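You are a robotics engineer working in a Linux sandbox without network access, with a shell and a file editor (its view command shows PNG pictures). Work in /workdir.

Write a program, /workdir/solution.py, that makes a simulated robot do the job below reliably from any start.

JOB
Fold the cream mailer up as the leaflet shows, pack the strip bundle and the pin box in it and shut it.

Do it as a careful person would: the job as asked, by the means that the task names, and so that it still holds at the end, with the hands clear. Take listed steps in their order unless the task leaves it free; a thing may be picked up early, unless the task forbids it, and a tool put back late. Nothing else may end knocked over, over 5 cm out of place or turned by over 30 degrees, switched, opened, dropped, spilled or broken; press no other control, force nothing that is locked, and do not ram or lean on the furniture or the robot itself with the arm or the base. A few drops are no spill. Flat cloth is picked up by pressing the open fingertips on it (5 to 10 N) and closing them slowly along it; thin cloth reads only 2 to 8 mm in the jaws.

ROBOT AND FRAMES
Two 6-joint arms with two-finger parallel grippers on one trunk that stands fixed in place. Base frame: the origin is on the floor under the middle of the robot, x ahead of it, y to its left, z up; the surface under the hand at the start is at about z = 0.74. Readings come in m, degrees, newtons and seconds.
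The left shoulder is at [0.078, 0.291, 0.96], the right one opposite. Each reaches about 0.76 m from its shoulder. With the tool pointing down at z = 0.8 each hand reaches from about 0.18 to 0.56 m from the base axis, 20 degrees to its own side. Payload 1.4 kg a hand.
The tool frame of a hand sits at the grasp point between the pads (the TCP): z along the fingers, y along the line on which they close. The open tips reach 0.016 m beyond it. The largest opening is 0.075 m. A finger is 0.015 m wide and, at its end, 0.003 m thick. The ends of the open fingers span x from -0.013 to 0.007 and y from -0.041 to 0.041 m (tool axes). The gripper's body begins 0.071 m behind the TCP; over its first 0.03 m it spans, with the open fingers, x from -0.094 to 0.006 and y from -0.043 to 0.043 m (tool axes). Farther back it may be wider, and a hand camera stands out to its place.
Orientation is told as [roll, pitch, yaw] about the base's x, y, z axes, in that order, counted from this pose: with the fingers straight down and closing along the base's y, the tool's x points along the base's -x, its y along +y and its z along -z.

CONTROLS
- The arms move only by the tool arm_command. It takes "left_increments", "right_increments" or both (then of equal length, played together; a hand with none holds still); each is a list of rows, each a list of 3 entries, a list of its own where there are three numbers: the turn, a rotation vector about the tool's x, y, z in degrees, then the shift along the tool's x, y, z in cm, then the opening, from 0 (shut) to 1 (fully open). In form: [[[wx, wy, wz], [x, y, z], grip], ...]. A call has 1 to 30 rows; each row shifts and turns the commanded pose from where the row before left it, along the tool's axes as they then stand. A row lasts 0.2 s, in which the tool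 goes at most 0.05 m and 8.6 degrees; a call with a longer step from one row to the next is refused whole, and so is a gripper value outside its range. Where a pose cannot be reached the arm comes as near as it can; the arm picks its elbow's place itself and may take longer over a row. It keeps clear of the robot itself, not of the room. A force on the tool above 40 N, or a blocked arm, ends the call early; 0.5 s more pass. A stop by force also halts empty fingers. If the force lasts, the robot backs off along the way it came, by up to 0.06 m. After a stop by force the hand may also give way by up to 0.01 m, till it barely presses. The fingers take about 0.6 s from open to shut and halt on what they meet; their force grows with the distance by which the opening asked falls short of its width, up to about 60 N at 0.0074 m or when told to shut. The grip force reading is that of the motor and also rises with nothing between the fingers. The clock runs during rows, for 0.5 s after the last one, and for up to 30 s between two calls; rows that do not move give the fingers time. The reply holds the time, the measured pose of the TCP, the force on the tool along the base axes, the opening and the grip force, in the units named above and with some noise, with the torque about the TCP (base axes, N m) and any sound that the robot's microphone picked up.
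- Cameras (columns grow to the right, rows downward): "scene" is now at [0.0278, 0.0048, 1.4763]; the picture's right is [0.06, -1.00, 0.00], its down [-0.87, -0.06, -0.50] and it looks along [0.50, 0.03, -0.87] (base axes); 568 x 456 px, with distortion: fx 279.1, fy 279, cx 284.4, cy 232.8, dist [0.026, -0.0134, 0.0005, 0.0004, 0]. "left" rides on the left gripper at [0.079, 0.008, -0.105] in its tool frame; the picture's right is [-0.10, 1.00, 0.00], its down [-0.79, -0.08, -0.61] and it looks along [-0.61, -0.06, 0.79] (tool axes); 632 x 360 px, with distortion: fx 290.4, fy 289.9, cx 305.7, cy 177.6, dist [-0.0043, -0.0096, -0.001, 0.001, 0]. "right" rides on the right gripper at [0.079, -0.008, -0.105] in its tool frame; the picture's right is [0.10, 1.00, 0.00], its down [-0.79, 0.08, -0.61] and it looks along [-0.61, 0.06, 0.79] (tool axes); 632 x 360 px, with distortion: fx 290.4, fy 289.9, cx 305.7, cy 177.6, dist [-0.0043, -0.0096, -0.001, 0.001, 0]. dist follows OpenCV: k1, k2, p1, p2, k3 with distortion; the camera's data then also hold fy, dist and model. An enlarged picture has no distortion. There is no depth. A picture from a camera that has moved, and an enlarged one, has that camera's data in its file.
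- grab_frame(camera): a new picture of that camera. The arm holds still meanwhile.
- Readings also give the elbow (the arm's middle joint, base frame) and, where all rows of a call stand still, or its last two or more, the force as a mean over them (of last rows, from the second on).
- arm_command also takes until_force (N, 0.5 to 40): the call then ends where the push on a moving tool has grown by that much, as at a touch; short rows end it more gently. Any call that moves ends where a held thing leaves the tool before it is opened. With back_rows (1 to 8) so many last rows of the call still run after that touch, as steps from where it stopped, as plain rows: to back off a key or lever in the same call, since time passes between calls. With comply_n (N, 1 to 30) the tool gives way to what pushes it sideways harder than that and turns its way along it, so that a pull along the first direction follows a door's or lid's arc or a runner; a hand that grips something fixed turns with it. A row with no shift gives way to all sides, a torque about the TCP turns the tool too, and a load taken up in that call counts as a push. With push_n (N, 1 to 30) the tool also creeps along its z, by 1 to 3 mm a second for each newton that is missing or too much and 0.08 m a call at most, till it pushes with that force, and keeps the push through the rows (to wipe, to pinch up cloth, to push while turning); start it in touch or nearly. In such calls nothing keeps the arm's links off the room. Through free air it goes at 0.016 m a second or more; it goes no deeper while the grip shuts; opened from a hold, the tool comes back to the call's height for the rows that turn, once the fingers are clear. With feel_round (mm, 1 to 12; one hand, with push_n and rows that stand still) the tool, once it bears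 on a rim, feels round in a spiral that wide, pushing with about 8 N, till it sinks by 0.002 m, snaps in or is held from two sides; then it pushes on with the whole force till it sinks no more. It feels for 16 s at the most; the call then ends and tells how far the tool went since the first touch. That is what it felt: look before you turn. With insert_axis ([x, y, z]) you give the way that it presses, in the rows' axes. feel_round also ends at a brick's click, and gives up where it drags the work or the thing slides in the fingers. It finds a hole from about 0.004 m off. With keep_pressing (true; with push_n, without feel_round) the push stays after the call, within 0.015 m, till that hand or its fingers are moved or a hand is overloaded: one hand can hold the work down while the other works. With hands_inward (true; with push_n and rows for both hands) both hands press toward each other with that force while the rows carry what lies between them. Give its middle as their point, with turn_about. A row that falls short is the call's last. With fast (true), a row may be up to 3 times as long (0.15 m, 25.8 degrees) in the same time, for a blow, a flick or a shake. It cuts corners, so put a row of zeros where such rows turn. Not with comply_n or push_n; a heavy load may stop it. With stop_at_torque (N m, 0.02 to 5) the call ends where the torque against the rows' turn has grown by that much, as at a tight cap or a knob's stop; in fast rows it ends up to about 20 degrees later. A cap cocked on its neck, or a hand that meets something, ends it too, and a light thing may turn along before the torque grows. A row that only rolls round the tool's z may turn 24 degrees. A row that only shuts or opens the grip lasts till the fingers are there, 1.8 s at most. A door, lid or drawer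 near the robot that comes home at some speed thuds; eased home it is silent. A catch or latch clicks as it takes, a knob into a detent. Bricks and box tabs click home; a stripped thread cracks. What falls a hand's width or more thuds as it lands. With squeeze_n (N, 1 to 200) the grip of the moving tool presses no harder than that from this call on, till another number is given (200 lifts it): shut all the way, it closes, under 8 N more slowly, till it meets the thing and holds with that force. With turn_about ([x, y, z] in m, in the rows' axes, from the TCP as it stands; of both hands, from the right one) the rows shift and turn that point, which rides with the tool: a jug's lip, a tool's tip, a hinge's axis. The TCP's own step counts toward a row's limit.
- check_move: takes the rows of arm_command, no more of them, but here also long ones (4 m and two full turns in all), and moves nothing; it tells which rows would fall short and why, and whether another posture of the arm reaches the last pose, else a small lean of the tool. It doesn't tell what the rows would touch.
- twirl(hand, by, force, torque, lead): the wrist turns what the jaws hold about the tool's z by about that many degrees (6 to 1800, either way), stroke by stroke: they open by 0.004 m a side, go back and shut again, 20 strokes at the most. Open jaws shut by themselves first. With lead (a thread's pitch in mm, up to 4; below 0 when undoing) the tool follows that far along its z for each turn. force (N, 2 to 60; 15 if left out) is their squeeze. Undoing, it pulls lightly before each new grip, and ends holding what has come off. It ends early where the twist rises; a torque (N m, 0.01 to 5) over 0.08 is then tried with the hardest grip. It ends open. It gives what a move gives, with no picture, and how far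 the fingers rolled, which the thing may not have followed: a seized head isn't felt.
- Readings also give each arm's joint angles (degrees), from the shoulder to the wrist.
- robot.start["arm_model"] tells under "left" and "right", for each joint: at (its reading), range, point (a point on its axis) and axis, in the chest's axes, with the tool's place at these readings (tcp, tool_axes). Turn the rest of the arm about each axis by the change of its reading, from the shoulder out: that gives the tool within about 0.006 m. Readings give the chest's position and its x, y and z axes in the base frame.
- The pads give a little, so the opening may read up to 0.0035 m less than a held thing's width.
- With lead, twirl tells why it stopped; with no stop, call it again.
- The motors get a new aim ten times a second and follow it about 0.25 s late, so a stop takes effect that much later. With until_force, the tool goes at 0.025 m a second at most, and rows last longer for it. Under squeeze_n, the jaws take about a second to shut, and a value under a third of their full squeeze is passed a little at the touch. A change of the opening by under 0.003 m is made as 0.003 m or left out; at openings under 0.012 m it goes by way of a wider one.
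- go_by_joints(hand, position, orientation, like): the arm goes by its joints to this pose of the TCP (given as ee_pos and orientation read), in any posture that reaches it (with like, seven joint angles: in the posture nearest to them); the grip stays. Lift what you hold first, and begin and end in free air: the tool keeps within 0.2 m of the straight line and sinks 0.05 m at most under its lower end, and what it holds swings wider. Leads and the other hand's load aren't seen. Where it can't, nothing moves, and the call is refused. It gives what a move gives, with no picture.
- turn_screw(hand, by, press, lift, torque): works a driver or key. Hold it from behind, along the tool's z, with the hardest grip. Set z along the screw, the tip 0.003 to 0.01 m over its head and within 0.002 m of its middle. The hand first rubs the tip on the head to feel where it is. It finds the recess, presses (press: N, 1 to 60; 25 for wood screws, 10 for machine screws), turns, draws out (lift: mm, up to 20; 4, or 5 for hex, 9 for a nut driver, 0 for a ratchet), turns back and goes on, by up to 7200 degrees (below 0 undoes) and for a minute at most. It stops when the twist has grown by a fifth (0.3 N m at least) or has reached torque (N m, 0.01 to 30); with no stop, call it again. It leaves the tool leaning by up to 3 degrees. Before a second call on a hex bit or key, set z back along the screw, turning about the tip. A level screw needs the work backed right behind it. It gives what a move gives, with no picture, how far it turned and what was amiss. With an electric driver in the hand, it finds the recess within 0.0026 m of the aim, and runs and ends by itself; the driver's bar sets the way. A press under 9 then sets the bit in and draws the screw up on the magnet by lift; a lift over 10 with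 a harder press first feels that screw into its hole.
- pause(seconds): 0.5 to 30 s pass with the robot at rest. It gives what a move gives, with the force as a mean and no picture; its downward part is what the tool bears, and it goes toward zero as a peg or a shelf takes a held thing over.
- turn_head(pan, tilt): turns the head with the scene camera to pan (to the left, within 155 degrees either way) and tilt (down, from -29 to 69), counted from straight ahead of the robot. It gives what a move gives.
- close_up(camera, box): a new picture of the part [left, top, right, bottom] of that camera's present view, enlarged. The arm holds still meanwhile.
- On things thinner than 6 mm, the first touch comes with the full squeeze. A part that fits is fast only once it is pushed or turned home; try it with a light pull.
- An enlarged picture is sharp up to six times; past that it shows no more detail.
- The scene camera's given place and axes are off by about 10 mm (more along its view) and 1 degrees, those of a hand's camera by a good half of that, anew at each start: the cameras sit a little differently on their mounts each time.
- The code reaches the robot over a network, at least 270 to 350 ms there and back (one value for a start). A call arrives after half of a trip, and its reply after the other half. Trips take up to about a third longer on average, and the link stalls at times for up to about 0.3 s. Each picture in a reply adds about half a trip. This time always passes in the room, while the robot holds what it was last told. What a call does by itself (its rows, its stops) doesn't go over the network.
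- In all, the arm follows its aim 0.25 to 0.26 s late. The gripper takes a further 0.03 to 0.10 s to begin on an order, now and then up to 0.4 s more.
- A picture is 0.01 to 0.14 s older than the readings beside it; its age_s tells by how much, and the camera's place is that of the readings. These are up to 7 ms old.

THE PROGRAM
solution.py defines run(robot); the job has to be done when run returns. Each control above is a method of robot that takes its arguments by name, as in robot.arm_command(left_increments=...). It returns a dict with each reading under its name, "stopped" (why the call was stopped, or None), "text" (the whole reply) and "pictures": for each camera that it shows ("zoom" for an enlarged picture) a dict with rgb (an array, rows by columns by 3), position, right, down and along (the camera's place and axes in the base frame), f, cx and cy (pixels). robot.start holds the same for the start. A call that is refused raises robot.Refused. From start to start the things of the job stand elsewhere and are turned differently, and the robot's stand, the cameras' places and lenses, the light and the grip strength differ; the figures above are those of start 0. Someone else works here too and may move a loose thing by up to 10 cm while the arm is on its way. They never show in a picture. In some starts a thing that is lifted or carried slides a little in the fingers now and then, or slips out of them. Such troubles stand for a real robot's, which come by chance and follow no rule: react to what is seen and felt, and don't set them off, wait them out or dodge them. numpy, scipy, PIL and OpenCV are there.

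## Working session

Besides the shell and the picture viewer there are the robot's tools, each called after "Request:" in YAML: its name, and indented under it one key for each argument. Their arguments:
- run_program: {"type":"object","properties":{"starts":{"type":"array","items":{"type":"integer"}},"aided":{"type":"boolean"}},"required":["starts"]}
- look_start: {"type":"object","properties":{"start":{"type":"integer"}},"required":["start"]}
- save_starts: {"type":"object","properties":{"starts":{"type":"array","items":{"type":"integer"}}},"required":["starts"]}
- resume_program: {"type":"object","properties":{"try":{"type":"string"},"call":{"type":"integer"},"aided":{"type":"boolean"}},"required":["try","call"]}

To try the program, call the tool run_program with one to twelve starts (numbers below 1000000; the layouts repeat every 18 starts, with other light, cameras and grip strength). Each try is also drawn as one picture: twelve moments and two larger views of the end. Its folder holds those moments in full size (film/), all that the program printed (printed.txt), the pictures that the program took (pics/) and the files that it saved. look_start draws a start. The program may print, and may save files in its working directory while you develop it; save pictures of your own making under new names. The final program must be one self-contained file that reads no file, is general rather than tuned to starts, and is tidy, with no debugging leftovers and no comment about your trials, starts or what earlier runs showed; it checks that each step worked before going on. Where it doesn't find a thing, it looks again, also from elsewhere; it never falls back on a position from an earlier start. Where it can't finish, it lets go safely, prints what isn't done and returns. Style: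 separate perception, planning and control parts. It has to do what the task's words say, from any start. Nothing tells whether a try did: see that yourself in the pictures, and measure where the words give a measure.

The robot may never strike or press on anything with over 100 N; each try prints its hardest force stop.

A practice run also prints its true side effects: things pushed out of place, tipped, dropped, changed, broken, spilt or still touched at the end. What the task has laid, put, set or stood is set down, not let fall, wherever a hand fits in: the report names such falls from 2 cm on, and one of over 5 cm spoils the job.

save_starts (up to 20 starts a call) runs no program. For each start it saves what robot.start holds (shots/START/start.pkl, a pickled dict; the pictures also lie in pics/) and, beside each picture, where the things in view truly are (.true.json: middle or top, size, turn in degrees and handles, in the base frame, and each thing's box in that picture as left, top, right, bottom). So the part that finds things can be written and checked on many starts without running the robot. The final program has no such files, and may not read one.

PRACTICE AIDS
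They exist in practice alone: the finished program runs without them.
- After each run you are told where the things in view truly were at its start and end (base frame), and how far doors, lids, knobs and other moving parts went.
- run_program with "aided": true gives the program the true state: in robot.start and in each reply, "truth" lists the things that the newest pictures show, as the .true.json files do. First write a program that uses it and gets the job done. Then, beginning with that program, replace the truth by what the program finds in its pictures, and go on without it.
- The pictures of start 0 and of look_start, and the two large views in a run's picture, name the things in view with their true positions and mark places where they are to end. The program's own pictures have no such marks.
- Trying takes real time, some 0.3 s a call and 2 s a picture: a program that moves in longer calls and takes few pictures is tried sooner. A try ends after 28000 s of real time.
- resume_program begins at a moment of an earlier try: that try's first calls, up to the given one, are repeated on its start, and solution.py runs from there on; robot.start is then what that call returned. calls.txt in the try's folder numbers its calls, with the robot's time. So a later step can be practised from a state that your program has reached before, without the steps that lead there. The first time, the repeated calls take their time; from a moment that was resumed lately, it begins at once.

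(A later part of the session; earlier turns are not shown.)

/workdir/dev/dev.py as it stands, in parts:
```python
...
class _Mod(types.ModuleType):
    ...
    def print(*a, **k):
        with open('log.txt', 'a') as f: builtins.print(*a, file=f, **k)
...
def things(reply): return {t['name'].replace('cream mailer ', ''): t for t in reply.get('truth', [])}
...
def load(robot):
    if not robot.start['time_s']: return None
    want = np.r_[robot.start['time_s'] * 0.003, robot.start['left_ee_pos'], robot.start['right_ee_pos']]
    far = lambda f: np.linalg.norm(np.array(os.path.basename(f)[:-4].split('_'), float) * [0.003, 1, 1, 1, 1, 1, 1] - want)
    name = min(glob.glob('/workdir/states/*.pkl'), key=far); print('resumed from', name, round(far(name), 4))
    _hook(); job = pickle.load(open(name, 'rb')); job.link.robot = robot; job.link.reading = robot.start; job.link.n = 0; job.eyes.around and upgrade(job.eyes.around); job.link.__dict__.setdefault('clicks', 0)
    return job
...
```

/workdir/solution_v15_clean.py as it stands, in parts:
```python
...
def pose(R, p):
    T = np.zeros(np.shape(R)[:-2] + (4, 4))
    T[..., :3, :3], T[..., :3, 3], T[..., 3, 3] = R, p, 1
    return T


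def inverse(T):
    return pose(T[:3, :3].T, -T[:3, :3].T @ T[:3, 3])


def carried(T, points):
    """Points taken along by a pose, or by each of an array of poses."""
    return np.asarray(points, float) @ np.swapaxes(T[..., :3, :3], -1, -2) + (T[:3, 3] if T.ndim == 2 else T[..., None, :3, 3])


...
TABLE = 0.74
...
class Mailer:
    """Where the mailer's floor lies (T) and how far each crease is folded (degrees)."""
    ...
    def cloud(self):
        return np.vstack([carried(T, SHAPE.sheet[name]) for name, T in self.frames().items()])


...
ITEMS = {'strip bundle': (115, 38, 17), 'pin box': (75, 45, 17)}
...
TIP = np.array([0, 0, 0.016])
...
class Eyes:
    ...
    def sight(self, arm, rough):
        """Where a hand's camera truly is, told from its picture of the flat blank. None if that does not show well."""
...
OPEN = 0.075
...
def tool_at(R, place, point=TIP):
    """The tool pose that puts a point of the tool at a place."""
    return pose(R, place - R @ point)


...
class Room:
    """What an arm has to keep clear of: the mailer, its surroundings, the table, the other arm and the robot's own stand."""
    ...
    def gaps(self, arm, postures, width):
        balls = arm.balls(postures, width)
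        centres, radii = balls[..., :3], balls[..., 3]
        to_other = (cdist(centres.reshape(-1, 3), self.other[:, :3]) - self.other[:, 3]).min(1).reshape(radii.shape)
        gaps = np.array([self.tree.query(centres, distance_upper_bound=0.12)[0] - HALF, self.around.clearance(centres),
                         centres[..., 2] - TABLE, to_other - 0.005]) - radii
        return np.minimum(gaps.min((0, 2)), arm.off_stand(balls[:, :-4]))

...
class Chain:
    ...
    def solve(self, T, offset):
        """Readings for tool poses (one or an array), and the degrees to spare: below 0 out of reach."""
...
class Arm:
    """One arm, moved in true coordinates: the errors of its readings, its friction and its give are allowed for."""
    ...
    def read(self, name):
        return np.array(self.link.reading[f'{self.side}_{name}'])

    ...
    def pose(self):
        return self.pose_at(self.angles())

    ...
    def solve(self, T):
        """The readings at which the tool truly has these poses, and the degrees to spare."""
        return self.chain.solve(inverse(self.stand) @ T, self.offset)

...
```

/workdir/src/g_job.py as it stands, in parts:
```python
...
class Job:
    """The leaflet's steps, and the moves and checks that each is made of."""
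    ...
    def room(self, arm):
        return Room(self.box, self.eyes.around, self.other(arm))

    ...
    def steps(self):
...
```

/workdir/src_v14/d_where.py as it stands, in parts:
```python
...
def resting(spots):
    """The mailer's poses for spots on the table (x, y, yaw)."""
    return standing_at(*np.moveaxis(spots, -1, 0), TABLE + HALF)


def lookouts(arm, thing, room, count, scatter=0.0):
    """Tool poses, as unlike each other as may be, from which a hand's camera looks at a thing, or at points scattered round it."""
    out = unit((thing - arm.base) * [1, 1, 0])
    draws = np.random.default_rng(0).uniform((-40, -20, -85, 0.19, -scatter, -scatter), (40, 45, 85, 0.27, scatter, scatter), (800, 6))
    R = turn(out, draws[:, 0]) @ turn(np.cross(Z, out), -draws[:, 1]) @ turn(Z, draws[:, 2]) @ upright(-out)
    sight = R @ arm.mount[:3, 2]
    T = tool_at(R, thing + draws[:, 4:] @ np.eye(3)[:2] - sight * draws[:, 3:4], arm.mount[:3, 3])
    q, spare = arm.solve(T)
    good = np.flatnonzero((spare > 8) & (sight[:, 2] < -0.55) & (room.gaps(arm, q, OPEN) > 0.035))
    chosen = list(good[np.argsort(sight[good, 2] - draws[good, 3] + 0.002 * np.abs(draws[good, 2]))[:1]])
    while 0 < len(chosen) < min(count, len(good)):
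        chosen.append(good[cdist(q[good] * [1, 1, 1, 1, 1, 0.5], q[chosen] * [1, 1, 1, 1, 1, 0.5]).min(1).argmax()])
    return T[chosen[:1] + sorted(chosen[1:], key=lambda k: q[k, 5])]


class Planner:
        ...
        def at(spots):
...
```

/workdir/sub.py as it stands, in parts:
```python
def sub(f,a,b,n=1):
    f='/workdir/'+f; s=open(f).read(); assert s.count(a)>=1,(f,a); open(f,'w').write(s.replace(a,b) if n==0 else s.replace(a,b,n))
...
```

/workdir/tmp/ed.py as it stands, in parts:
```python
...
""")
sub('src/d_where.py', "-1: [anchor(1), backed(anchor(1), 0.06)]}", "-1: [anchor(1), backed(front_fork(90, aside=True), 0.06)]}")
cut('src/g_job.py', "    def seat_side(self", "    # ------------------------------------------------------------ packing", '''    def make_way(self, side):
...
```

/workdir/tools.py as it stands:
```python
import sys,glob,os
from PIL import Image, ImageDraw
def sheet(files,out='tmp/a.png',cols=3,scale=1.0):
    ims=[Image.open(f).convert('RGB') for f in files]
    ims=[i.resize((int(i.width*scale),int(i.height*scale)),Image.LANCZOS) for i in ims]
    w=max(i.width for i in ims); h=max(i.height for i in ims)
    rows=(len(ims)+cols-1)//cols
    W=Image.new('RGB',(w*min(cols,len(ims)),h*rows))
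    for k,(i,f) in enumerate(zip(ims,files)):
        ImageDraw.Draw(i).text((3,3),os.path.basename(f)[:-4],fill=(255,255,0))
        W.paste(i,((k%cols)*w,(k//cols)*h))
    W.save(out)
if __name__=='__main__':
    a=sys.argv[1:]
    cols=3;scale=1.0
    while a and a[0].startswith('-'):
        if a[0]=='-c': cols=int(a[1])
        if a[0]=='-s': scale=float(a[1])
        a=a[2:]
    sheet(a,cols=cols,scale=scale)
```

```bash
cd /workdir; for s in 096_start120 096_start123 094_start114 096_start127; do echo "== $s"; cat runs/$s/printed.txt; grep -n -i "stop" runs/$s/calls.txt | head; done; ls runs/096_start120; sed -n '/^def wall_pinch/,/^def /p' src/d_steps.py; grep -n "WALL_PINCHES =" -B2 -A3 src/d_steps.py; cat dev/dev.py | head -120
```

```text
== 096_start120
raise the front wall: the arm was stopped: stopped in row 14 (left hand): the force on the tool passed its limit at 40 N (the readings are from after the stop); the commanded pose is now the measured one
The mailer is folded, packed and shut.
== 096_start123
raise the front wall: the arm was stopped: stopped in row 14 (left hand): the force on the tool passed its limit at 40 N (the readings are from after the stop); the commanded pose is now the measured one
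raise the front wall: the arm was stopped: stopped in row 5 (left hand): the force on the tool passed its limit at 40 N (the readings are from after the stop); the commanded pose is now the measured one
The mailer is folded, packed and shut.
== 094_start114
raise the front wall: the arm was stopped: stopped in row 4 (left hand): the force on the tool passed its limit at 40 N (the readings are from after the stop); the commanded pose is now the measured one
roll the left wall: the left hand does not hold the side wall
The mailer is folded, packed and shut.
== 096_start127
pack the pin box: the right hand does not hold the pin box
pack the pin box: the right hand does not hold the pin box
The mailer is folded, packed and shut.
calls.txt
film
film.png
pics
printed.txt
solution.py
def wall_pinch(wall, tilt, width, force, asked):
    """One fingertip bears on the board just inside a wall's crease; the other stands beyond the wall's edge."""
    side, x, _ = WALL_PINCHES[wall]
    at = fingertip(-side, width)
    T = tool_at(turn(side * X, tilt) @ tool_axes(-Z, -X), mm(x, side * 50.5, 1.5), at)
    return Stop(T, asked, -(0.2 * side * Y + Z) * force, at)


def front_fork(front, width=0.0, push=np.zeros(3), steeper=0.0, aside=False):
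9-
10-# Where a flat wall is pinched: the side of the floor it is on, x along its crease (mm), and how far its edge lies from the crease.
11:WALL_PINCHES = {'front': (-1, -35, 0.0585), 'back': (1, -109, 0.056)}
12-
13-
14-def wall_pinch(wall, tilt, width, force, asked):
# ---- development helpers
import pickle, os, glob, sys, types, builtins, traceback
class _Mod(types.ModuleType):
    def __getattr__(self, k):
        try: return globals()[k]
        except KeyError: raise AttributeError(k)
def _hook():
    sys.modules['<run_path>'] = _Mod('<run_path>')
if __name__ == '<run_path>':
    def print(*a, **k):
        with open('log.txt', 'a') as f: builtins.print(*a, file=f, **k)
else: _hook()
def upgrade(S):
    if not hasattr(S, 'to_heap'):
        P = lattice(S.xs, S.ys); x = P[..., 0]; behind = S.to_tall < 0; bearing = np.degrees(np.arctan2(P[..., 1] - .005, x - .028))
        S.to_heap, S.to_tall = S.to_tall, S.distances(behind & np.isin(np.rint(bearing), np.rint(bearing[behind & (x > 0.87), None]) + np.arange(-3, 4)))
    return S
def dump(x, name): _hook(); pickle.dump(x, open(name, 'wb'))
np.set_printoptions(precision=2, suppress=True, linewidth=200)
TRUE = {'front': 'front wall', 'back': 'back wall', 'lid': 'lid', 'tuck': 'tuck flap'}
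for _t, _w in (('+', 'right'), ('-', 'left')):
    TRUE.update({'ear_f' + _t: _w + ' front ear', 'ear_b' + _t: _w + ' back ear', 'outer' + _t: _w + ' outer wall', 'top' + _t: _w + ' wall top', 'inner' + _t: _w + ' inner wall', 'wing' + _t: _w + ' lid wing'})
def things(reply): return {t['name'].replace('cream mailer ', ''): t for t in reply.get('truth', [])}
def true_angles(reply):
    t = things(reply); return {k: t[n]['now'] for k, n in TRUE.items() if n in t}
def true_pose(reply):
    m = things(reply)['cream mailer']; return pose(turn(Z, m['yaw']), np.r_[m['centre'][:2], 0.7415])
def overlay(mailer, view, scale=1):
    im = cv2.resize(view.rgb, None, fx=scale, fy=scale, interpolation=cv2.INTER_CUBIC).copy()
    im[cv2.resize(view.hidden.astype(np.uint8), None, fx=scale, fy=scale) > 0, 2] = 90
    e = seek_edges(mailer, view, 2)
    for p, good in zip((e.uv + 0.5) * scale - 0.5, e.found & (np.abs(e.offsets) < 1.5)):
        cv2.circle(im, tuple(np.rint(p * 8).astype(int)), 9, (0, 200, 0) if good else (255, 0, 0), -1, cv2.LINE_AA, 3)
    return im
_call = Link.call
def _logged(self, name, **kw):
    r = _call(self, name, **kw); self.n = getattr(self, 'n', 0) + 1
    if 'truth' in r: self.truth = r
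    for l in r['text'].split('\n'):
        k = l.split(':')[0]
        if name in ('arm_command', 'pause', 'go_by_joints') and not any(k.endswith(e) for e in ('time_s', 'ee_pos', 'orientation', 'wrist_force', 'mean force', 'torque', 'width', 'gripper_force', 'joint angles', 'elbow', 'z of', 'chest position', 'chest axes', 'tilt', 'pressing with')): print('   #', self.n, l[:250])
    return r
Link.call = _logged
HIDE = set()
def ang(link, *names):
    a = {k: v for k, v in true_angles(link.truth).items() if k not in HIDE}; m = things(link.truth).get('cream mailer')
    return ' '.join(f'{k}={v:.0f}' for k, v in a.items() if (k in names if names else abs(v) > 0.7)) + (f" | {m['centre']} {m['yaw']} t{m['tilt']}" if m else '')
def show(arm, tag=''):
    d = untwist(arm.pose(), arm.pose_at(arm.wanted), carried(arm.pose(), TIP))
    print(f'{arm.link.n:3d} {tag:10s} miss', (d[3:] * 1000).round(1), np.degrees(d[:3]).round(1), 'F', arm.read('wrist_force'), 'w', arm.read('width'), 'g', arm.read('gripper_force'), ang(arm.link))
def _key(r): return '/workdir/states/%.1f_%s.pkl' % (r['time_s'], '_'.join('%.4f' % x for x in list(r['left_ee_pos']) + list(r['right_ee_pos'])))
def save(job, tag):
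    link = job.link; link.call('pause', seconds=0.5); robot = link.robot; link.robot = None
    reading, truth = link.reading, link.__dict__.pop('truth', None); head = job.eyes.head
    for k in ('rgb', 'smooth', 'light', 'tint', 'redness', 'warm', 'card', 'blue'): setattr(head, k, None)
    dump(job, _key(reading)); link.robot = robot
    if truth: link.truth = truth
    print(f'== checkpoint {tag}: call {link.n}', os.path.basename(_key(reading)))
def load(robot):
    if not robot.start['time_s']: return None
    want = np.r_[robot.start['time_s'] * 0.003, robot.start['left_ee_pos'], robot.start['right_ee_pos']]
    far = lambda f: np.linalg.norm(np.array(os.path.basename(f)[:-4].split('_'), float) * [0.003, 1, 1, 1, 1, 1, 1] - want)
    name = min(glob.glob('/workdir/states/*.pkl'), key=far); print('resumed from', name, round(far(name), 4))
    _hook(); job = pickle.load(open(name, 'rb')); job.link.robot = robot; job.link.reading = robot.start; job.link.n = 0; job.eyes.around and upgrade(job.eyes.around); job.link.__dict__.setdefault('clicks', 0)
    return job
VERBOSE, FIX = [False], [False]
_play = Job.play
def _shown(self, arm, stops, **kw):
    _play(self, arm, stops, **kw)
    if VERBOSE[0]: show(arm, arm.side[0] + ' ' + sys._getframe(1).f_code.co_name[:8])
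Job.play = _shown
def slim(v):
    return dict(jpg=cv2.imencode('.png', v.rgb)[1], hidden=np.packbits(v.hidden), **{k: getattr(v, k).copy() for k in ('told', 'T', 'f', 'c', 'dist', 'spread')}, tint=getattr(v, 'tt', 0))
def fat(d):
    T = d['told']; v = View(dict(rgb=cv2.imdecode(d['jpg'], 1), right=T[:3, 0], down=T[:3, 1], along=T[:3, 2], position=T[:3, 3], f=d['f'][0], fy=d['f'][1], cx=d['c'][0], cy=d['c'][1], dist=d['dist']))
    v.T, v.spread = d['T'].copy(), d['spread']; v.hidden = np.unpackbits(d['hidden'])[:v.hidden.size].reshape(v.hidden.shape) > 0
    return v.weigh(d['tint'])
_masked = Eyes.masked
def _kept(self, view, camera):
    v = _masked(self, view, camera); v.tt = self.tints[camera]; KEPT.append((v, slim(v)))
    r = self.link.reading
    TRUTHS.update(things(getattr(self.link, 'truth', {})))
    return v
KEPT, TRUTHS = [], {}
Eyes.masked = _kept
def true_box(eyes):
    if 'cream mailer' not in TRUTHS: return None
    t = {'truth': [dict(v, name=k) for k, v in TRUTHS.items()]}
    return Mailer(getattr(eyes, 'G', np.eye(4)) @ true_pose(t), {**eyes.box.angles, **true_angles(t)})
_look = Eyes.look
def _looked(self, arm=None, free=None):
    m = self.box; m = Mailer(m.T, m.angles); KEPT.clear(); TRUTHS.clear(); far = _look(self, arm, free); r = self.box; t = true_box(self)
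    err = (untwist(r.T, t.T, t.T[:3, 3]) / spread(1, 1))[2:5].round(1) if t else ''
    known = true_angles({'truth': [dict(v, name=k) for k, v in TRUTHS.items()]})
    off = {k: v for k, v in known.items() if k not in (free or {}) and abs(v - r.angles[k]) > 5}
    print(f'{self.link.n:3d}  look {arm.side[0] if arm else "-"}', *[f'{a}/{b}' for a, b in r.support], f'moved {far * 1000:.0f} err', err, ' '.join(f'{n}={r.angles[n]:.0f}({known.get(n, np.nan):.0f})' for n in free or {}), '|', ' '.join(f'{n}={r.angles[n]:.0f}({v:.0f})' for n, v in off.items()))
    dump((dict(T=m.T, angles=m.angles), [d for v, d in KEPT], free, t and dict(T=t.T, angles=t.angles, known=known), sys._getframe(1).f_code.co_name + '/' + sys._getframe(2).f_code.co_name), f'look_{self.link.n:03d}.pkl')
    if FIX[0] and t and (apart(t.T, r.T) > .006 or any(abs(known.get(k, r.angles[k]) - r.angles[k]) > 5 for k in free or {})):
        print('     FIXED'); self.box = Mailer(t.T if apart(t.T, r.T) > .006 else r.T, {**r.angles, **{k: known[k] for k in free or {} if k in known}}); far = apart(m.T, self.box.T)
    return far
Eyes.look = _looked
_survey = Eyes.survey
def _surveyed(self, pan):
    TRUTHS.clear(); _survey(self, pan); t = true_box(self)
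    if t: self.G = self.box.T @ inverse(t.T)
    print('survey', self.box.support, spot_of(self.box.T), 'front', round(self.around.front, 3), [item_err(self, n) for n in ITEMS])
Eyes.survey = _surveyed
def item_err(eyes, n):
    if n not in TRUTHS: return None
    t = TRUTHS[n]; T = eyes.items[n]
    return (*((T[:3, 3] - carried(eyes.G, t['centre'])) * 1000).round().astype(int).tolist(), round((heading(T[:3, 0]) - heading(eyes.G[:3, 0]) - t['yaw'] + 90) % 180 - 90))
_find = Eyes.find
def _found(self, name, arm=None):
    KEPT.clear(); TRUTHS.clear()
    try: T = _find(self, name, arm)
    finally: dump((name, [d for v, d in KEPT], dict(TRUTHS), getattr(self, 'G', None)), f'find_{self.link.n:03d}.pkl')
    print(f'{self.link.n:3d}  find', name, len(KEPT), T is not None and (spot_of(T), item_err(self, name))); return T
Eyes.find = _found
_place = Planner.place
def _placed(self, work):
```

```bash
cd /workdir; files=""; for s in 120 121 123 124 125 127 132 134 137; do files="$files $(ls runs/096_start$s/pics/*_zoom.png | tail -1)"; done; python3 tools.py -c 3 -s 0.8 $files; echo $files
```

```text
runs/096_start120/pics/337_zoom.png runs/096_start121/pics/325_zoom.png runs/096_start123/pics/379_zoom.png runs/096_start124/pics/348_zoom.png runs/096_start125/pics/322_zoom.png runs/096_start127/pics/378_zoom.png runs/096_start132/pics/342_zoom.png runs/096_start134/pics/340_zoom.png runs/096_start137/pics/312_zoom.png
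```

View /workdir/tmp/a.png

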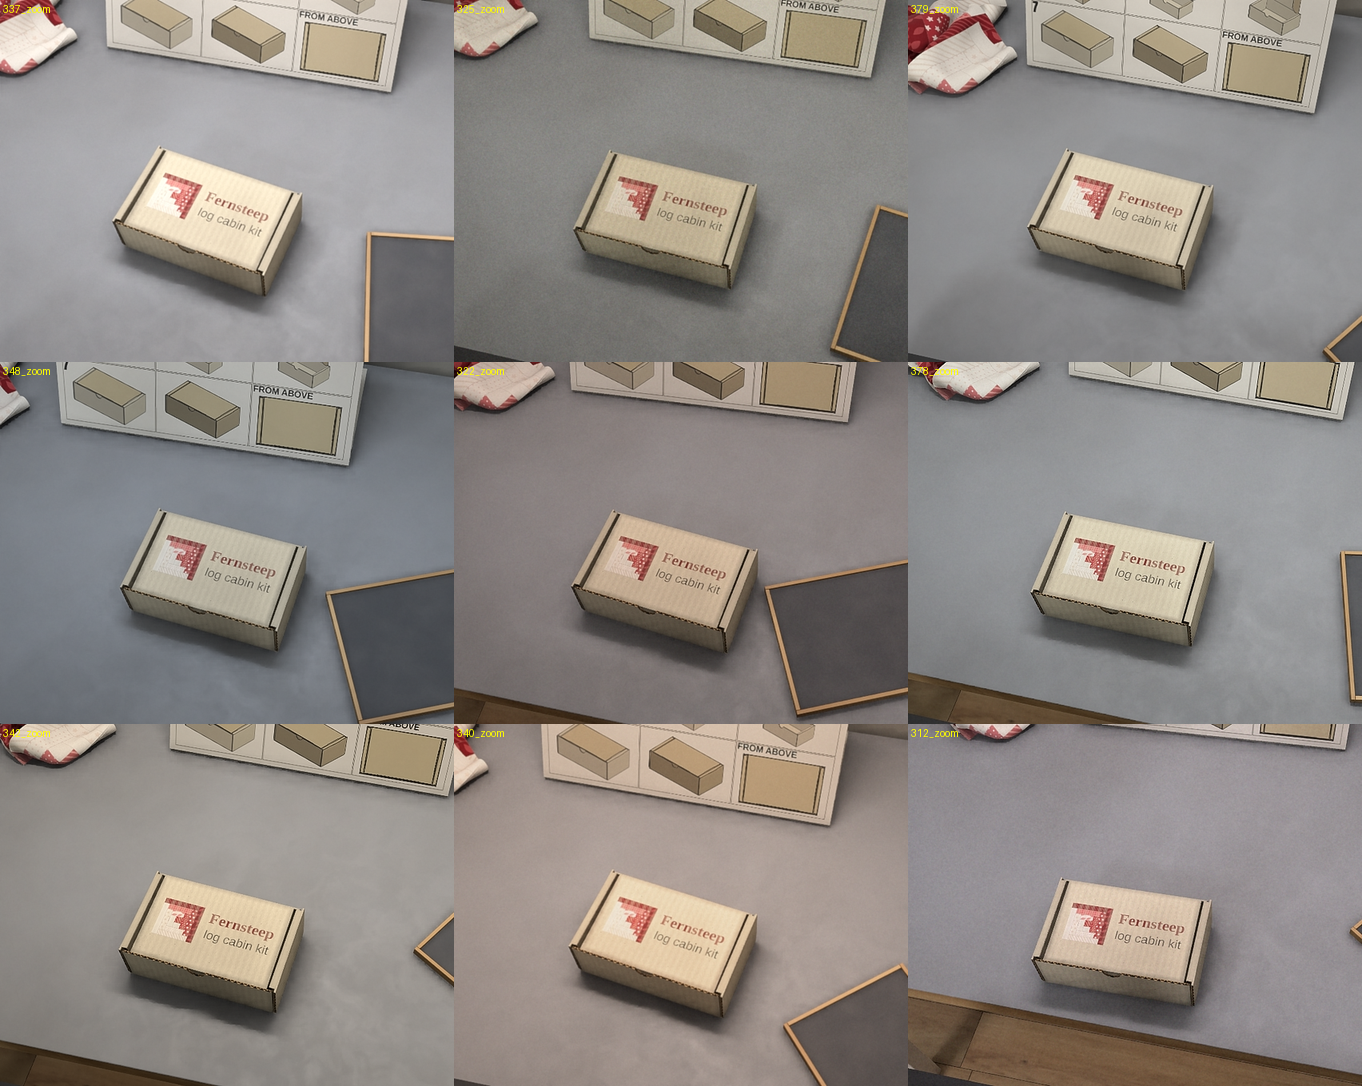

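```bash
cd /workdir; cp -r src src_v15; python3 - <<'E'
from sub import *
sub('src/d_where.py','''    """Tool poses, as unlike each other as may be, from which a hand's camera looks at a thing, or at points scattered round it."""
''','''    """Tool poses, as unlike each other as may be, from which a hand's camera looks at a thing, or at points scattered round it.

    Where the thing lies too far off to leave a choice of poses, the camera aims short of it."""
''')
sub('src/d_where.py','''    T = tool_at(R, thing + draws[:, 4:] @ np.eye(3)[:2] - sight * draws[:, 3:4], arm.mount[:3, 3])
    q, spare = arm.solve(T)
    good = np.flatnonzero((spare > 8) & (sight[:, 2] < -0.55) & (room.gaps(arm, q, OPEN) > 0.035))
''','''    for short in np.linspace(0, 0.12, 7):
        T = tool_at(R, thing - short * out + draws[:, 4:] @ np.eye(3)[:2] - sight * draws[:, 3:4], arm.mount[:3, 3])
        q, spare = arm.solve(T)
        good = np.flatnonzero((spare > 8) & (sight[:, 2] < -0.55) & (room.gaps(arm, q, OPEN) > 0.035))
        if len(good) >= 2 * count:
            break
''')
E
cat > tmp/lo3.py <<'E'
from lib import *
hands,box,S=pickle.load(open('tmp/s122.pkl','rb'))
R=hands[1]; L=hands[-1]
for spot in [(.474,.283,10),(.45,.24,-5),(.45,.2,-12),(.45,.35,-12),(.55,.25,-12)]:
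    b=Mailer(resting(np.array(spot,float))); room=Room(b,S,L)
    T=lookouts(R,b.at(0,45),room,6,.065); print(spot,len(T))
    for t in T:
        C=t@R.mount; s=(TABLE-C[2,3])/C[2,2]; hit=C[:3,3]+s*C[:3,2]
        pts=carried(inverse(C),b.cloud()); uv=pts[:,:2]/pts[:,2:]*290
        print('   ',R.solve(t)[0].round(),'aim',carried(inverse(b.T),hit).round(2)[:2],'seen %.2f'%np.mean((abs(uv[:,0])<310)&(abs(uv[:,1])<175)&(pts[:,2]>0)))
E
python3 tmp/lo3.py; grep -h "raise_wa" $(ls -d runs/09[0-2]_* | tail -8 | sed 's/$/\/log.txt/') 2>/dev/null | cut -c1-170 | head -50
```

```text
(0.474, 0.283, 10) 6
    [ 66.  60.  59.  40. 122. -59.] aim [-0.07 -0.05] seen 1.00
    [ 64.  57.  73.   8. 117. -95.] aim [-0.04 -0.01] seen 0.89
    [ 62.  47.  99. -11. 114. -82.] aim [-0.06 -0.05] seen 0.95
    [ 50.  59.  58.  31.  89. -80.] aim [-0.02 -0.04] seen 0.99
    [55. 70. 39. 55. 72. 84.] aim [-0.12 -0.03] seen 0.97
    [ 47.  74.  44.  17.  59. 100.] aim [0.02 0.03] seen 0.82
(0.45, 0.24, -5) 6
    [ 65.  59.  60.  39. 121. -59.] aim [-0.03 -0.03] seen 0.96
    [ 63.  57.  74.   8. 117. -94.] aim [-0.    0.02] seen 0.84
    [ 61.  46.  99. -11. 114. -82.] aim [-0.02 -0.02] seen 0.90
    [ 49.  59.  59.  30.  89. -80.] aim [ 0.02 -0.01] seen 0.97
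    [54. 69. 41. 53. 72. 84.] aim [-0.08 -0.02] seen 0.92
    [ 46.  73.  46.  16.  59. 100.] aim [0.04 0.08] seen 0.70
(0.45, 0.2, -12) 6
    [ 62.  62.  54.  42. 121. -59.] aim [-0.    0.01] seen 0.91
    [ 60.  59.  69.  10. 117. -95.] aim [0.02 0.06] seen 0.79
    [ 59.  48.  96.  -9. 114. -83.] aim [0.   0.01] seen 0.84
    [ 47.  63.  52.  34.  89. -80.] aim [0.04 0.03] seen 0.94
    [ 63.  64.  45.  54. 109. -16.] aim [-0.04  0.02] seen 0.98
    [45. 68. 44. 41. 56. 80.] aim [-0.02  0.06] seen 0.86
(0.45, 0.35, -12) 6
    [ 69.  64.  51.  44. 122. -59.] aim [-0.04 -0.11] seen 0.98
    [ 67.  60.  67.  11. 117. -95.] aim [-0.02 -0.06] seen 0.90
    [ 65.  49.  94.  -8. 114. -82.] aim [-0.03 -0.1 ] seen 0.95
    [ 53.  63.  52.  34.  89. -80.] aim [ 0.01 -0.08] seen 0.98
    [ 70.  53.  70.  35. 124. -54.] aim [-0.04 -0.13] seen 1.00
    [55. 71. 44. 31. 61. 75.] aim [-0.06 -0.02] seen 0.93
(0.55, 0.25, -12) 6
    [ 58.  62.  53.  42. 121. -59.] aim [-0.05 -0.08] seen 0.99
    [ 57.  59.  68.  11. 117. -94.] aim [-0.03 -0.03] seen 0.89
    [ 43.  64.  49.  35.  90. -80.] aim [-0.   -0.06] seen 0.98
    [ 59.  52.  72.  33. 124. -56.] aim [-0.05 -0.11] seen 0.99
    [ 59.  64.  46.  54. 109. -17.] aim [-0.09 -0.06] seen 1.00
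    [41. 68. 44. 41. 56. 80.] aim [-0.06 -0.03] seen 0.96
```

```bash
cd /workdir; grep -l "l raise_wa" runs/*/log.txt | tail -24 | tr '\n' ' '; echo; for f in $(grep -l "l raise_wa" runs/*/log.txt | tail -14); do echo "== $f"; awk '/^--- .*front wall/{on=1} /^--- .*back wall/{on=0} on&&/l raise_wa|stopped/' $f | sed 's/miss//; s/  */ /g' | cut -c1-150 | head -4; done
```

```text
runs/082_start30/log.txt runs/082_start33/log.txt runs/082_start36/log.txt runs/082_start41/log.txt runs/086_start38/log.txt runs/086_start39/log.txt runs/086_start42/log.txt runs/086_start43/log.txt runs/086_start45/log.txt runs/086_start49/log.txt runs/086_start50/log.txt runs/086_start52/log.txt runs/086_start53/log.txt runs/086_start59/log.txt runs/087_start54/log.txt runs/087_start55/log.txt runs/087_start58/log.txt runs/087_start62/log.txt runs/087_start63/log.txt runs/087_start64/log.txt runs/087_start65/log.txt runs/087_start66/log.txt runs/087_start69/log.txt runs/087_start70/log.txt 
== runs/086_start50/log.txt
 55 l raise_wa [0.3 2.8 0.9] [-1.2 0.6 0.7] F [-3.1 0.1 23.3] w 0.0717 g 0.0 | [0.468, 0.222, 0.741] -4.0 t0
 56 l raise_wa [ 0.1 -1.3 0.9] [-1.1 0.2 0.3] F [ 2.8 -4.8 20.9] w 0.0624 g 14.3 | [0.468, 0.22, 0.741] -4.0 t0
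 57 l raise_wa [-0.3 2.5 -6. ] [1. 0.4 0.1] F [-2. -5.7 19.6] w 0.0516 g 0.0 front=16 outer-=1 | [0.469, 0.223, 0.742] -4.0 t0
 59 l raise_wa [ 0.3 -0.4 -1.3] [ 0.1 0.2 -0. ] F [ 5.4 -2.3 -1.7] w 0.0723 g 0.1 front=14 outer-=1 | [0.469, 0.223, 0.742] -4.0 t0
== runs/086_start52/log.txt
177 l raise_wa [-2.9 1.2 2.1] [-1.2 1.1 0.2] F [-0.3 -1.1 26.6] w 0.0718 g 0.0 top-=1 | [0.39, 0.202, 0.742] -21.0 t0
178 l raise_wa [-3.4 -1.6 2.4] [-1.1 0.9 -0. ] F [-1.7 -4.5 23.6] w 0.0616 g 12.1 top-=1 | [0.389, 0.199, 0.742] -21.0 t0
179 l raise_wa [-4.3 -0.3 -2.8] [-0. 0.5 -0.8] F [-6.3 -6.3 19.9] w 0.0549 g 12.6 front=60 top-=1 | [0.39, 0.201, 0.741] -21.0 t0
181 l raise_wa [ 1. -1.3 -2. ] [-0.8 -0.2 0.1] F [ 2.9 -0.8 -2.4] w 0.0716 g 0.0 front=28 top-=1 | [0.39, 0.201, 0.742] -21.0 t0
== runs/086_start53/log.txt
 52 l raise_wa [-1.8 1.5 -2.1] [-1.1 0.9 0.3] F [ 0.5 -0.6 21.8] w 0.0718 g 0.1 | [0.457, 0.23, 0.741] -3.0 t0
 53 l raise_wa [-2.5 -1.1 -1.9] [-0.8 0.4 -0. ] F [-1. -3.1 18.3] w 0.0619 g 14.2 | [0.457, 0.228, 0.742] -3.0 t0
 54 l raise_wa [-2.6 2.5 -9. ] [ 1.8 -0.1 -0.5] F [-3.8 -6. 17.7] w 0.0526 g 0.0 front=9 | [0.458, 0.232, 0.742] -4.0 t0
 56 l raise_wa [0.2 0. 0.1] [-0.1 -0.2 0. ] F [ 2.9 -0.7 -1.4] w 0.0709 g 0.1 front=9 | [0.458, 0.232, 0.742] -4.0 t0
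== runs/086_start59/log.txt
 45 l raise_wa [-0.2 1. 0.6] [-1.1 0.3 0.3] F [ 0.1 -0.8 23.1] w 0.0708 g 0.0 | [0.453, 0.244, 0.741] -5.0 t0
 46 l raise_wa [-0.8 -2.4 0.5] [-0.9 0.4 -0. ] F [-0.8 -4.8 20.6] w 0.0612 g 10.0 | [0.453, 0.241, 0.742] -4.0 t0
 47 l raise_wa [-1.2 0.7 -4.4] [ 1.3 -0. -0.5] F [-3.3 -6.3 20.3] w 0.0551 g 12.1 front=59 | [0.454, 0.245, 0.741] -5.0 t0
 49 l raise_wa [-0.6 -1. -0.4] [-0.3 0.1 -0.1] F [-1.8 1.6 -2.7] w 0.0719 g 0.1 front=27 | [0.454, 0.245, 0.742] -5.0 t0
== runs/087_start54/log.txt
 66 l raise_wa [-1.3 -0.6 -0.2] [-0.8 0.6 0. ] F [ 1.9 -0.5 24.6] w 0.0718 g 0.2 | [0.391, 0.183, 0.741] -22.0 t0
 67 l raise_wa [-1.8 -2.3 -0.5] [-0.6 0.4 -0.2] F [-0.2 -5.5 22.8] w 0.061 g 16.4 | [0.39, 0.181, 0.742] -22.0 t0
 68 l raise_wa [-2.3 0.8 -8.1] [ 0.9 -0.4 -0.5] F [-7.1 -6.9 20. ] w 0.0511 g 0.0 front=16 | [0.391, 0.182, 0.742] -22.0 t0
 70 l raise_wa [ 0. -1.1 -1.2] [0.2 0.2 0.1] F [-0.3 0.8 -2.8] w 0.0707 g 0.0 front=14 | [0.392, 0.183, 0.742] -22.0 t0
== runs/087_start55/log.txt
 82 l raise_wa [-0.3 3.3 2. ] [-0.9 0.8 0.4] F [ 0.2 -0.5 25.1] w 0.0718 g 0.2 | [0.457, 0.192, 0.741] -14.0 t0
 83 l raise_wa [-0.7 -1. 2.2] [-0.9 0.6 0.2] F [-2.3 -3.4 20.9] w 0.0645 g 13.8 | [0.457, 0.19, 0.741] -13.0 t0
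 84 l raise_wa [ 0.1 2. -4.9] [0.2 0.1 0.1] F [-5.2 -6.2 20.9] w 0.0494 g 0.1 front=17 | [0.458, 0.194, 0.742] -14.0 t0
 86 l raise_wa [-1. -0. -0.2] [-0. 0.1 0.3] F [ 1.5 0.4 -2.8] w 0.0712 g 0.1 front=17 | [0.458, 0.194, 0.742] -14.0 t0
== runs/087_start58/log.txt
 85 l raise_wa [-1.6 1.5 -0.7] [-0.8 0.7 0.3] F [ 1. -1. 23.1] w 0.0718 g 0.0 | [0.401, 0.249, 0.742] -14.0 t0
 86 l raise_wa [-1.9 -1.3 -0.7] [-0.8 0.6 0.2] F [-1. -4.6 20.5] w 0.0633 g 13.4 | [0.4, 0.248, 0.741] -14.0 t0
 87 l raise_wa [-1.8 2.6 -6.9] [ 1. -0.4 -0.3] F [-3. -4.7 17.6] w 0.0505 g 0.0 front=12 | [0.401, 0.25, 0.742] -14.0 t0
 89 l raise_wa [-1.3 -0.1 -0.1] [0.1 0.3 0.3] F [-1.5 0.3 -3. ] w 0.0716 g 0.2 front=12 | [0.401, 0.25, 0.742] -14.0 t0
== runs/087_start62/log.txt
 84 l raise_wa [-1.1 1.5 1.3] [-1.1 0.8 0.1] F [ 0.7 -0.7 23.7] w 0.0718 g 0.1 | [0.405, 0.2, 0.741] -12.0 t0
 85 l raise_wa [-2.2 -1.2 1. ] [-0.9 0.5 -0.2] F [-2.7 -3.4 20.2] w 0.062 g 15.3 | [0.405, 0.197, 0.742] -12.0 t0
 86 l raise_wa [-3. 0.6 -4.1] [ 0.9 -0.4 -1.2] F [-6.9 -6.6 20.8] w 0.0548 g 15.6 front=60 | [0.405, 0.2, 0.741] -12.0 t0
 88 l raise_wa [-1.3 -1.2 1.1] [-0.2 0.2 0.2] F [-1. 1. -2.6] w 0.0708 g 0.0 front=28 | [0.406, 0.2, 0.742] -12.0 t0
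== runs/087_start63/log.txt
 53 l raise_wa [-1.6 0.2 -1.7] [-0.8 0.9 0.5] F [-0.9 -0.2 20.7] w 0.0718 g 0.1 | [0.45, 0.125, 0.741] -15.0 t0
 54 l raise_wa [-2.3 -2.3 -1.2] [-0.8 0.4 0.1] F [ 1.1 -6.4 19.2] w 0.0606 g 11.7 | [0.449, 0.123, 0.742] -15.0 t0
 55 l raise_wa [-1.8 0.5 -6.5] [ 1.2 -0.2 -0.7] F [-4.7 -4.8 20.2] w 0.0547 g 14.7 front=59 | [0.45, 0.125, 0.741] -15.0 t0
 57 l raise_wa [-1.7 0.6 -0.6] [0.2 0.2 0.2] F [-2.5 2.2 -2.5] w 0.072 g 0.1 front=28 | [0.45, 0.126, 0.742] -15.0 t0
== runs/087_start64/log.txt
 68 l raise_wa [ 0.6 1.4 -0.3] [-0.8 0.5 0.2] F [-0.2 1.7 23.1] w 0.0717 g 0.1 | [0.4, 0.208, 0.742] -13.0 t0
 69 l raise_wa [-0.4 -2.6 -0.4] [-0.7 0.4 -0.1] F [-1.3 -3.6 19.4] w 0.0619 g 10.2 | [0.399, 0.205, 0.742] -13.0 t0
 70 l raise_wa [-1.8 -0.6 -9.1] [ 0.9 -0.4 -0.7] F [-3.3 -6.5 17.7] w 0.0493 g 0.1 front=7 | [0.4, 0.208, 0.742] -13.0 t0
 72 l raise_wa [-1.4 -2.1 -0.1] [-0. 0.1 0.1] F [ 0. 0.7 -1.6] w 0.0725 g 0.0 front=7 | [0.4, 0.209, 0.742] -13.0 t0
== runs/087_start65/log.txt
 53 l raise_wa [0.5 1. 0.6] [-1. 0.4 0.3] F [ 1. -1. 23.1] w 0.0719 g 0.2 | [0.456, 0.185, 0.741] -15.0 t0
 54 l raise_wa [-0.3 -1.6 -0.1] [-0.8 0.1 0. ] F [-2. -3.2 20.7] w 0.0601 g 10.8 | [0.455, 0.182, 0.742] -14.0 t0
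 55 l raise_wa [ 2.1 -0.4 -3.8] [ 0.2 -0.7 0. ] F [-4.6 -5.6 20.6] w 0.0548 g 13.3 front=61 | [0.455, 0.183, 0.741] -14.0 t0
 57 l raise_wa [-1. -1.2 1.7] [-0.3 0.4 -0.1] F [ 3.6 0.1 -1.7] w 0.0716 g 0.0 front=29 | [0.455, 0.184, 0.742] -14.0 t0
== runs/087_start66/log.txt
 61 l raise_wa [-1.7 0.1 -1.8] [-1.3 0.7 0.1] F [ 0.9 -2.2 22.1] w 0.0717 g 0.1 | [0.444, 0.179, 0.741] -13.0 t0
 62 l raise_wa [-2.5 -1.3 -1.8] [-1. 0.4 -0.3] F [ 0.8 -4.9 18.2] w 0.0605 g 11.5 | [0.444, 0.177, 0.742] -13.0 t0
 63 l raise_wa [-1.8 1.8 -7.5] [ 1.8 -0.5 -0.6] F [-4. -6.7 19.8] w 0.055 g 12.0 front=58 | [0.445, 0.179, 0.741] -13.0 t0
 65 l raise_wa [-0.3 0.7 -0.1] [-0.4 0.4 -0.1] F [ 0.2 0.5 -3.1] w 0.0707 g 0.0 front=28 | [0.445, 0.18, 0.742] -13.0 t0
== runs/087_start69/log.txt
 98 l raise_wa [-0.1 2.7 0.6] [-0.8 0.8 0. ] F [ 0.3 0.4 21.4] w 0.0718 g 0.0 | [0.391, 0.175, 0.742] -17.0 t0
 99 l raise_wa [-1. -0.6 0.5] [-0.8 0.6 -0.2] F [-1.5 -4.9 19.6] w 0.0629 g 13.8 | [0.39, 0.172, 0.741] -17.0 t0
100 l raise_wa [-1.4 0. -4.1] [ 0.3 -0.2 -0.5] F [-6.6 -7.9 19.6] w 0.0549 g 12.0 front=60 | [0.391, 0.174, 0.741] -17.0 t0
102 l raise_wa [-0.4 1.1 0.7] [-0.1 0.1 0.1] F [-3.4 2.6 -2. ] w 0.0716 g 0.2 front=29 | [0.391, 0.175, 0.742] -17.0 t0
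== runs/087_start70/log.txt
 89 l raise_wa [-3.9 1.5 0.8] [-0.6 0.9 -0.1] F [-0.4 0. 23.7] w 0.0717 g 0.0 top-=1 | [0.39, 0.208, 0.741] -19.0 t0
 90 l raise_wa [-4.2 -2. 0.8] [-0.7 0.8 -0.3] F [-0.4 -4.9 22.6] w 0.0614 g 14.2 top-=1 | [0.389, 0.205, 0.741] -19.0 t0
 91 l raise_wa [-4.9 0.3 -4.2] [ 0.6 0.2 -1. ] F [-6.5 -5.5 20.9] w 0.0547 g 15.2 front=60 top-=1 | [0.39, 0.207, 0.741] -19.0 t0
 93 l raise_wa [-1.6 -3. 1.1] [-0.6 0.3 -0.1] F [ 3.8 -2.2 -3.1] w 0.0704 g 0.1 front=28 top-=1 | [0.39, 0.207, 0.742] -19.0 t0
```

```bash
cd /workdir; sed -n '120,200p' dev/dev.py
```

```text
def _placed(self, work):
    T, c = _place(self, work); line = ('     place', spot_of(T).round(3).tolist(), round(float(c)), 'strain', round(float(self.strain(work)(spot_of(T)))))
    if line != LASTP[0]: print(*line)
    LASTP[0] = line; return T, c
LASTP = [0]
Planner.place = _placed
_cal = Job.calibrate
def _calibrated(self, arm):
    try: _cal(self, arm)
    finally: print('   cal', arm.side, arm.offset.round(1), (untwist(arm.stand, np.eye(4), arm.base + Z) / spread(1, 1)).round(1))
Job.calibrate = _calibrated
def snap(job, r=.2): job.eyes.from_head(job.box.at(0, 20, 40), r)
def trouble(job, e):
    print('TROUBLE', e, [f'{f.name}:{f.lineno}' for f in traceback.extract_tb(e.__traceback__) if not f.name.startswith('_')])
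    if job.box: snap(job, .3); print('    ', ang(job.link) if hasattr(job.link, 'truth') else '', [a.read('width').item() for a in job.link.arms])
_clear = Job.clear
def _cleared(self, keep_hold):
    e = sys.exc_info()[1]
    if e: trouble(self, e)
    _clear(self, keep_hold)
Job.clear = _cleared
def steps(robot, last=99, verbose=(), fix=False, retry=True):
    job = load(robot) or Job(robot); FIX[0] = fix
    for k, step in list(enumerate(job.steps()))[getattr(job, 'next', 0):last + 1]:
        print(f'--- {k} {step.text}  t={job.link.reading["time_s"]:.0f}'); VERBOSE[0] = k in verbose
        if retry:
            if not job.attempt(step): print('GAVE UP'); return job
        else:
            try: step.action()
            except Trouble as e: trouble(job, e); return job
        job.next = k + 1; save(job, k); HIDE.update(set(FOLDS) - set(job.box.loose()))
    HIDE.clear(); print('END', ang(job.link) if hasattr(job.link, 'truth') else '', job.link.reading['time_s'])
    return job
_drive = Link.drive
CHUNK = [0, None, ()]
def _chunked(self, orders, **kw):
    n, job, names = CHUNK
    if not n or sys._getframe(1).f_code.co_name == 'swing': return _drive(self, orders, **kw)
    total = len(next(iter(orders.values()))[0])
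    for i in range(0, total, n):
        _drive(self, {a: (q[i:i + n], w[i:i + n]) for a, (q, w) in orders.items()}, **kw)
        t = things(self.truth); B = job.eyes.G @ true_pose(self.truth) if 'cream mailer' in t else job.box.T
        tips = ' '.join(f'{a.side[0]}{(carried(inverse(B) @ a.pose(), TIP) * 1000).round().astype(int)} w{a.read("width") * 1000:.0f} F{(B[:3, :3].T @ a.read("wrist_force")).round().astype(int)}' for a in self.arms if a in orders)
        print(f'{self.n:3d}', tips, ang(self, *names).split('|')[0], 'box', (untwist(B, job.box.T, B[:3, 3]) / spread(1, 1))[2:5].round().astype(int), 't', t.get('cream mailer', {}).get('tilt'))
Link.drive = _chunked
def chunk(job, n, *names): CHUNK[:] = n, job, names
```

```bash
cd /workdir; sed -n '/^def item_grip/,/^def tuck_fork/p' src/d_steps.py | head -50; grep -n "PACKING\|OVER_WALL =" src/d_steps.py | head; cat > dev/s2.py <<'E'
_follow = Arm.follow
def _followed(self, stops, **kw):
    try: _follow(self, stops, **kw)
    finally:
        if PACK[0] and self.side == 'right':
            t = things(self.link.truth); G = PACK[0].eyes.G
            print(f'{self.link.n:3d} R tip', (carried(inverse(G) @ self.pose(), TIP) * 1000).round(), 'w', self.read('width'), 'g', self.read('gripper_force'), 'F', self.read('wrist_force'),
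                  *[f"{n[:3]} {t[n]['centre']} y{t[n]['yaw']} t{t[n]['tilt']}" for n in ITEMS if n in t])
Arm.follow = _followed
PACK = [None]
_pack = Job.pack
def _packed(self, name):
    PACK[0] = self
    try: _pack(self, name)
    finally: PACK[0] = None
Job.pack = _packed
def run(robot):
    steps(robot, 99, verbose=range(99), fix=False)
E
./mk.sh s2
```

```text
def item_grip(tilt):
    """The tool in the frame of an item that it holds, leaning along it."""
    return tool_at(turn(Y, tilt) @ upright(X), mm(4, 0, -3), TIP + X * 0.006)


def packed(name, tilt, height=0.0, width=0.0, push=np.zeros(3)):
    """The hand with an item that stands on one long edge in its place, or some way above it and a little to the front."""
    (y, rock), (_, half_width, half_height) = PACKING[name], np.array(ITEMS[name]) / 2
    T = swung(X, rock, mm(0, y - half_width * np.sign(rock), 1.5)) @ pose(np.eye(3), mm(0, y, 1.5 + half_height))
    return Stop(shifted(T @ item_grip(tilt), Z * height - Y * min(height / 2, 0.004)), width, push)


204:PACKING = {'strip bundle': (32, 22), 'pin box': (-18, -5)}
205:OVER_WALL = 0.088
215:    (y, rock), (_, half_width, half_height) = PACKING[name], np.array(ITEMS[name]) / 2
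built
```

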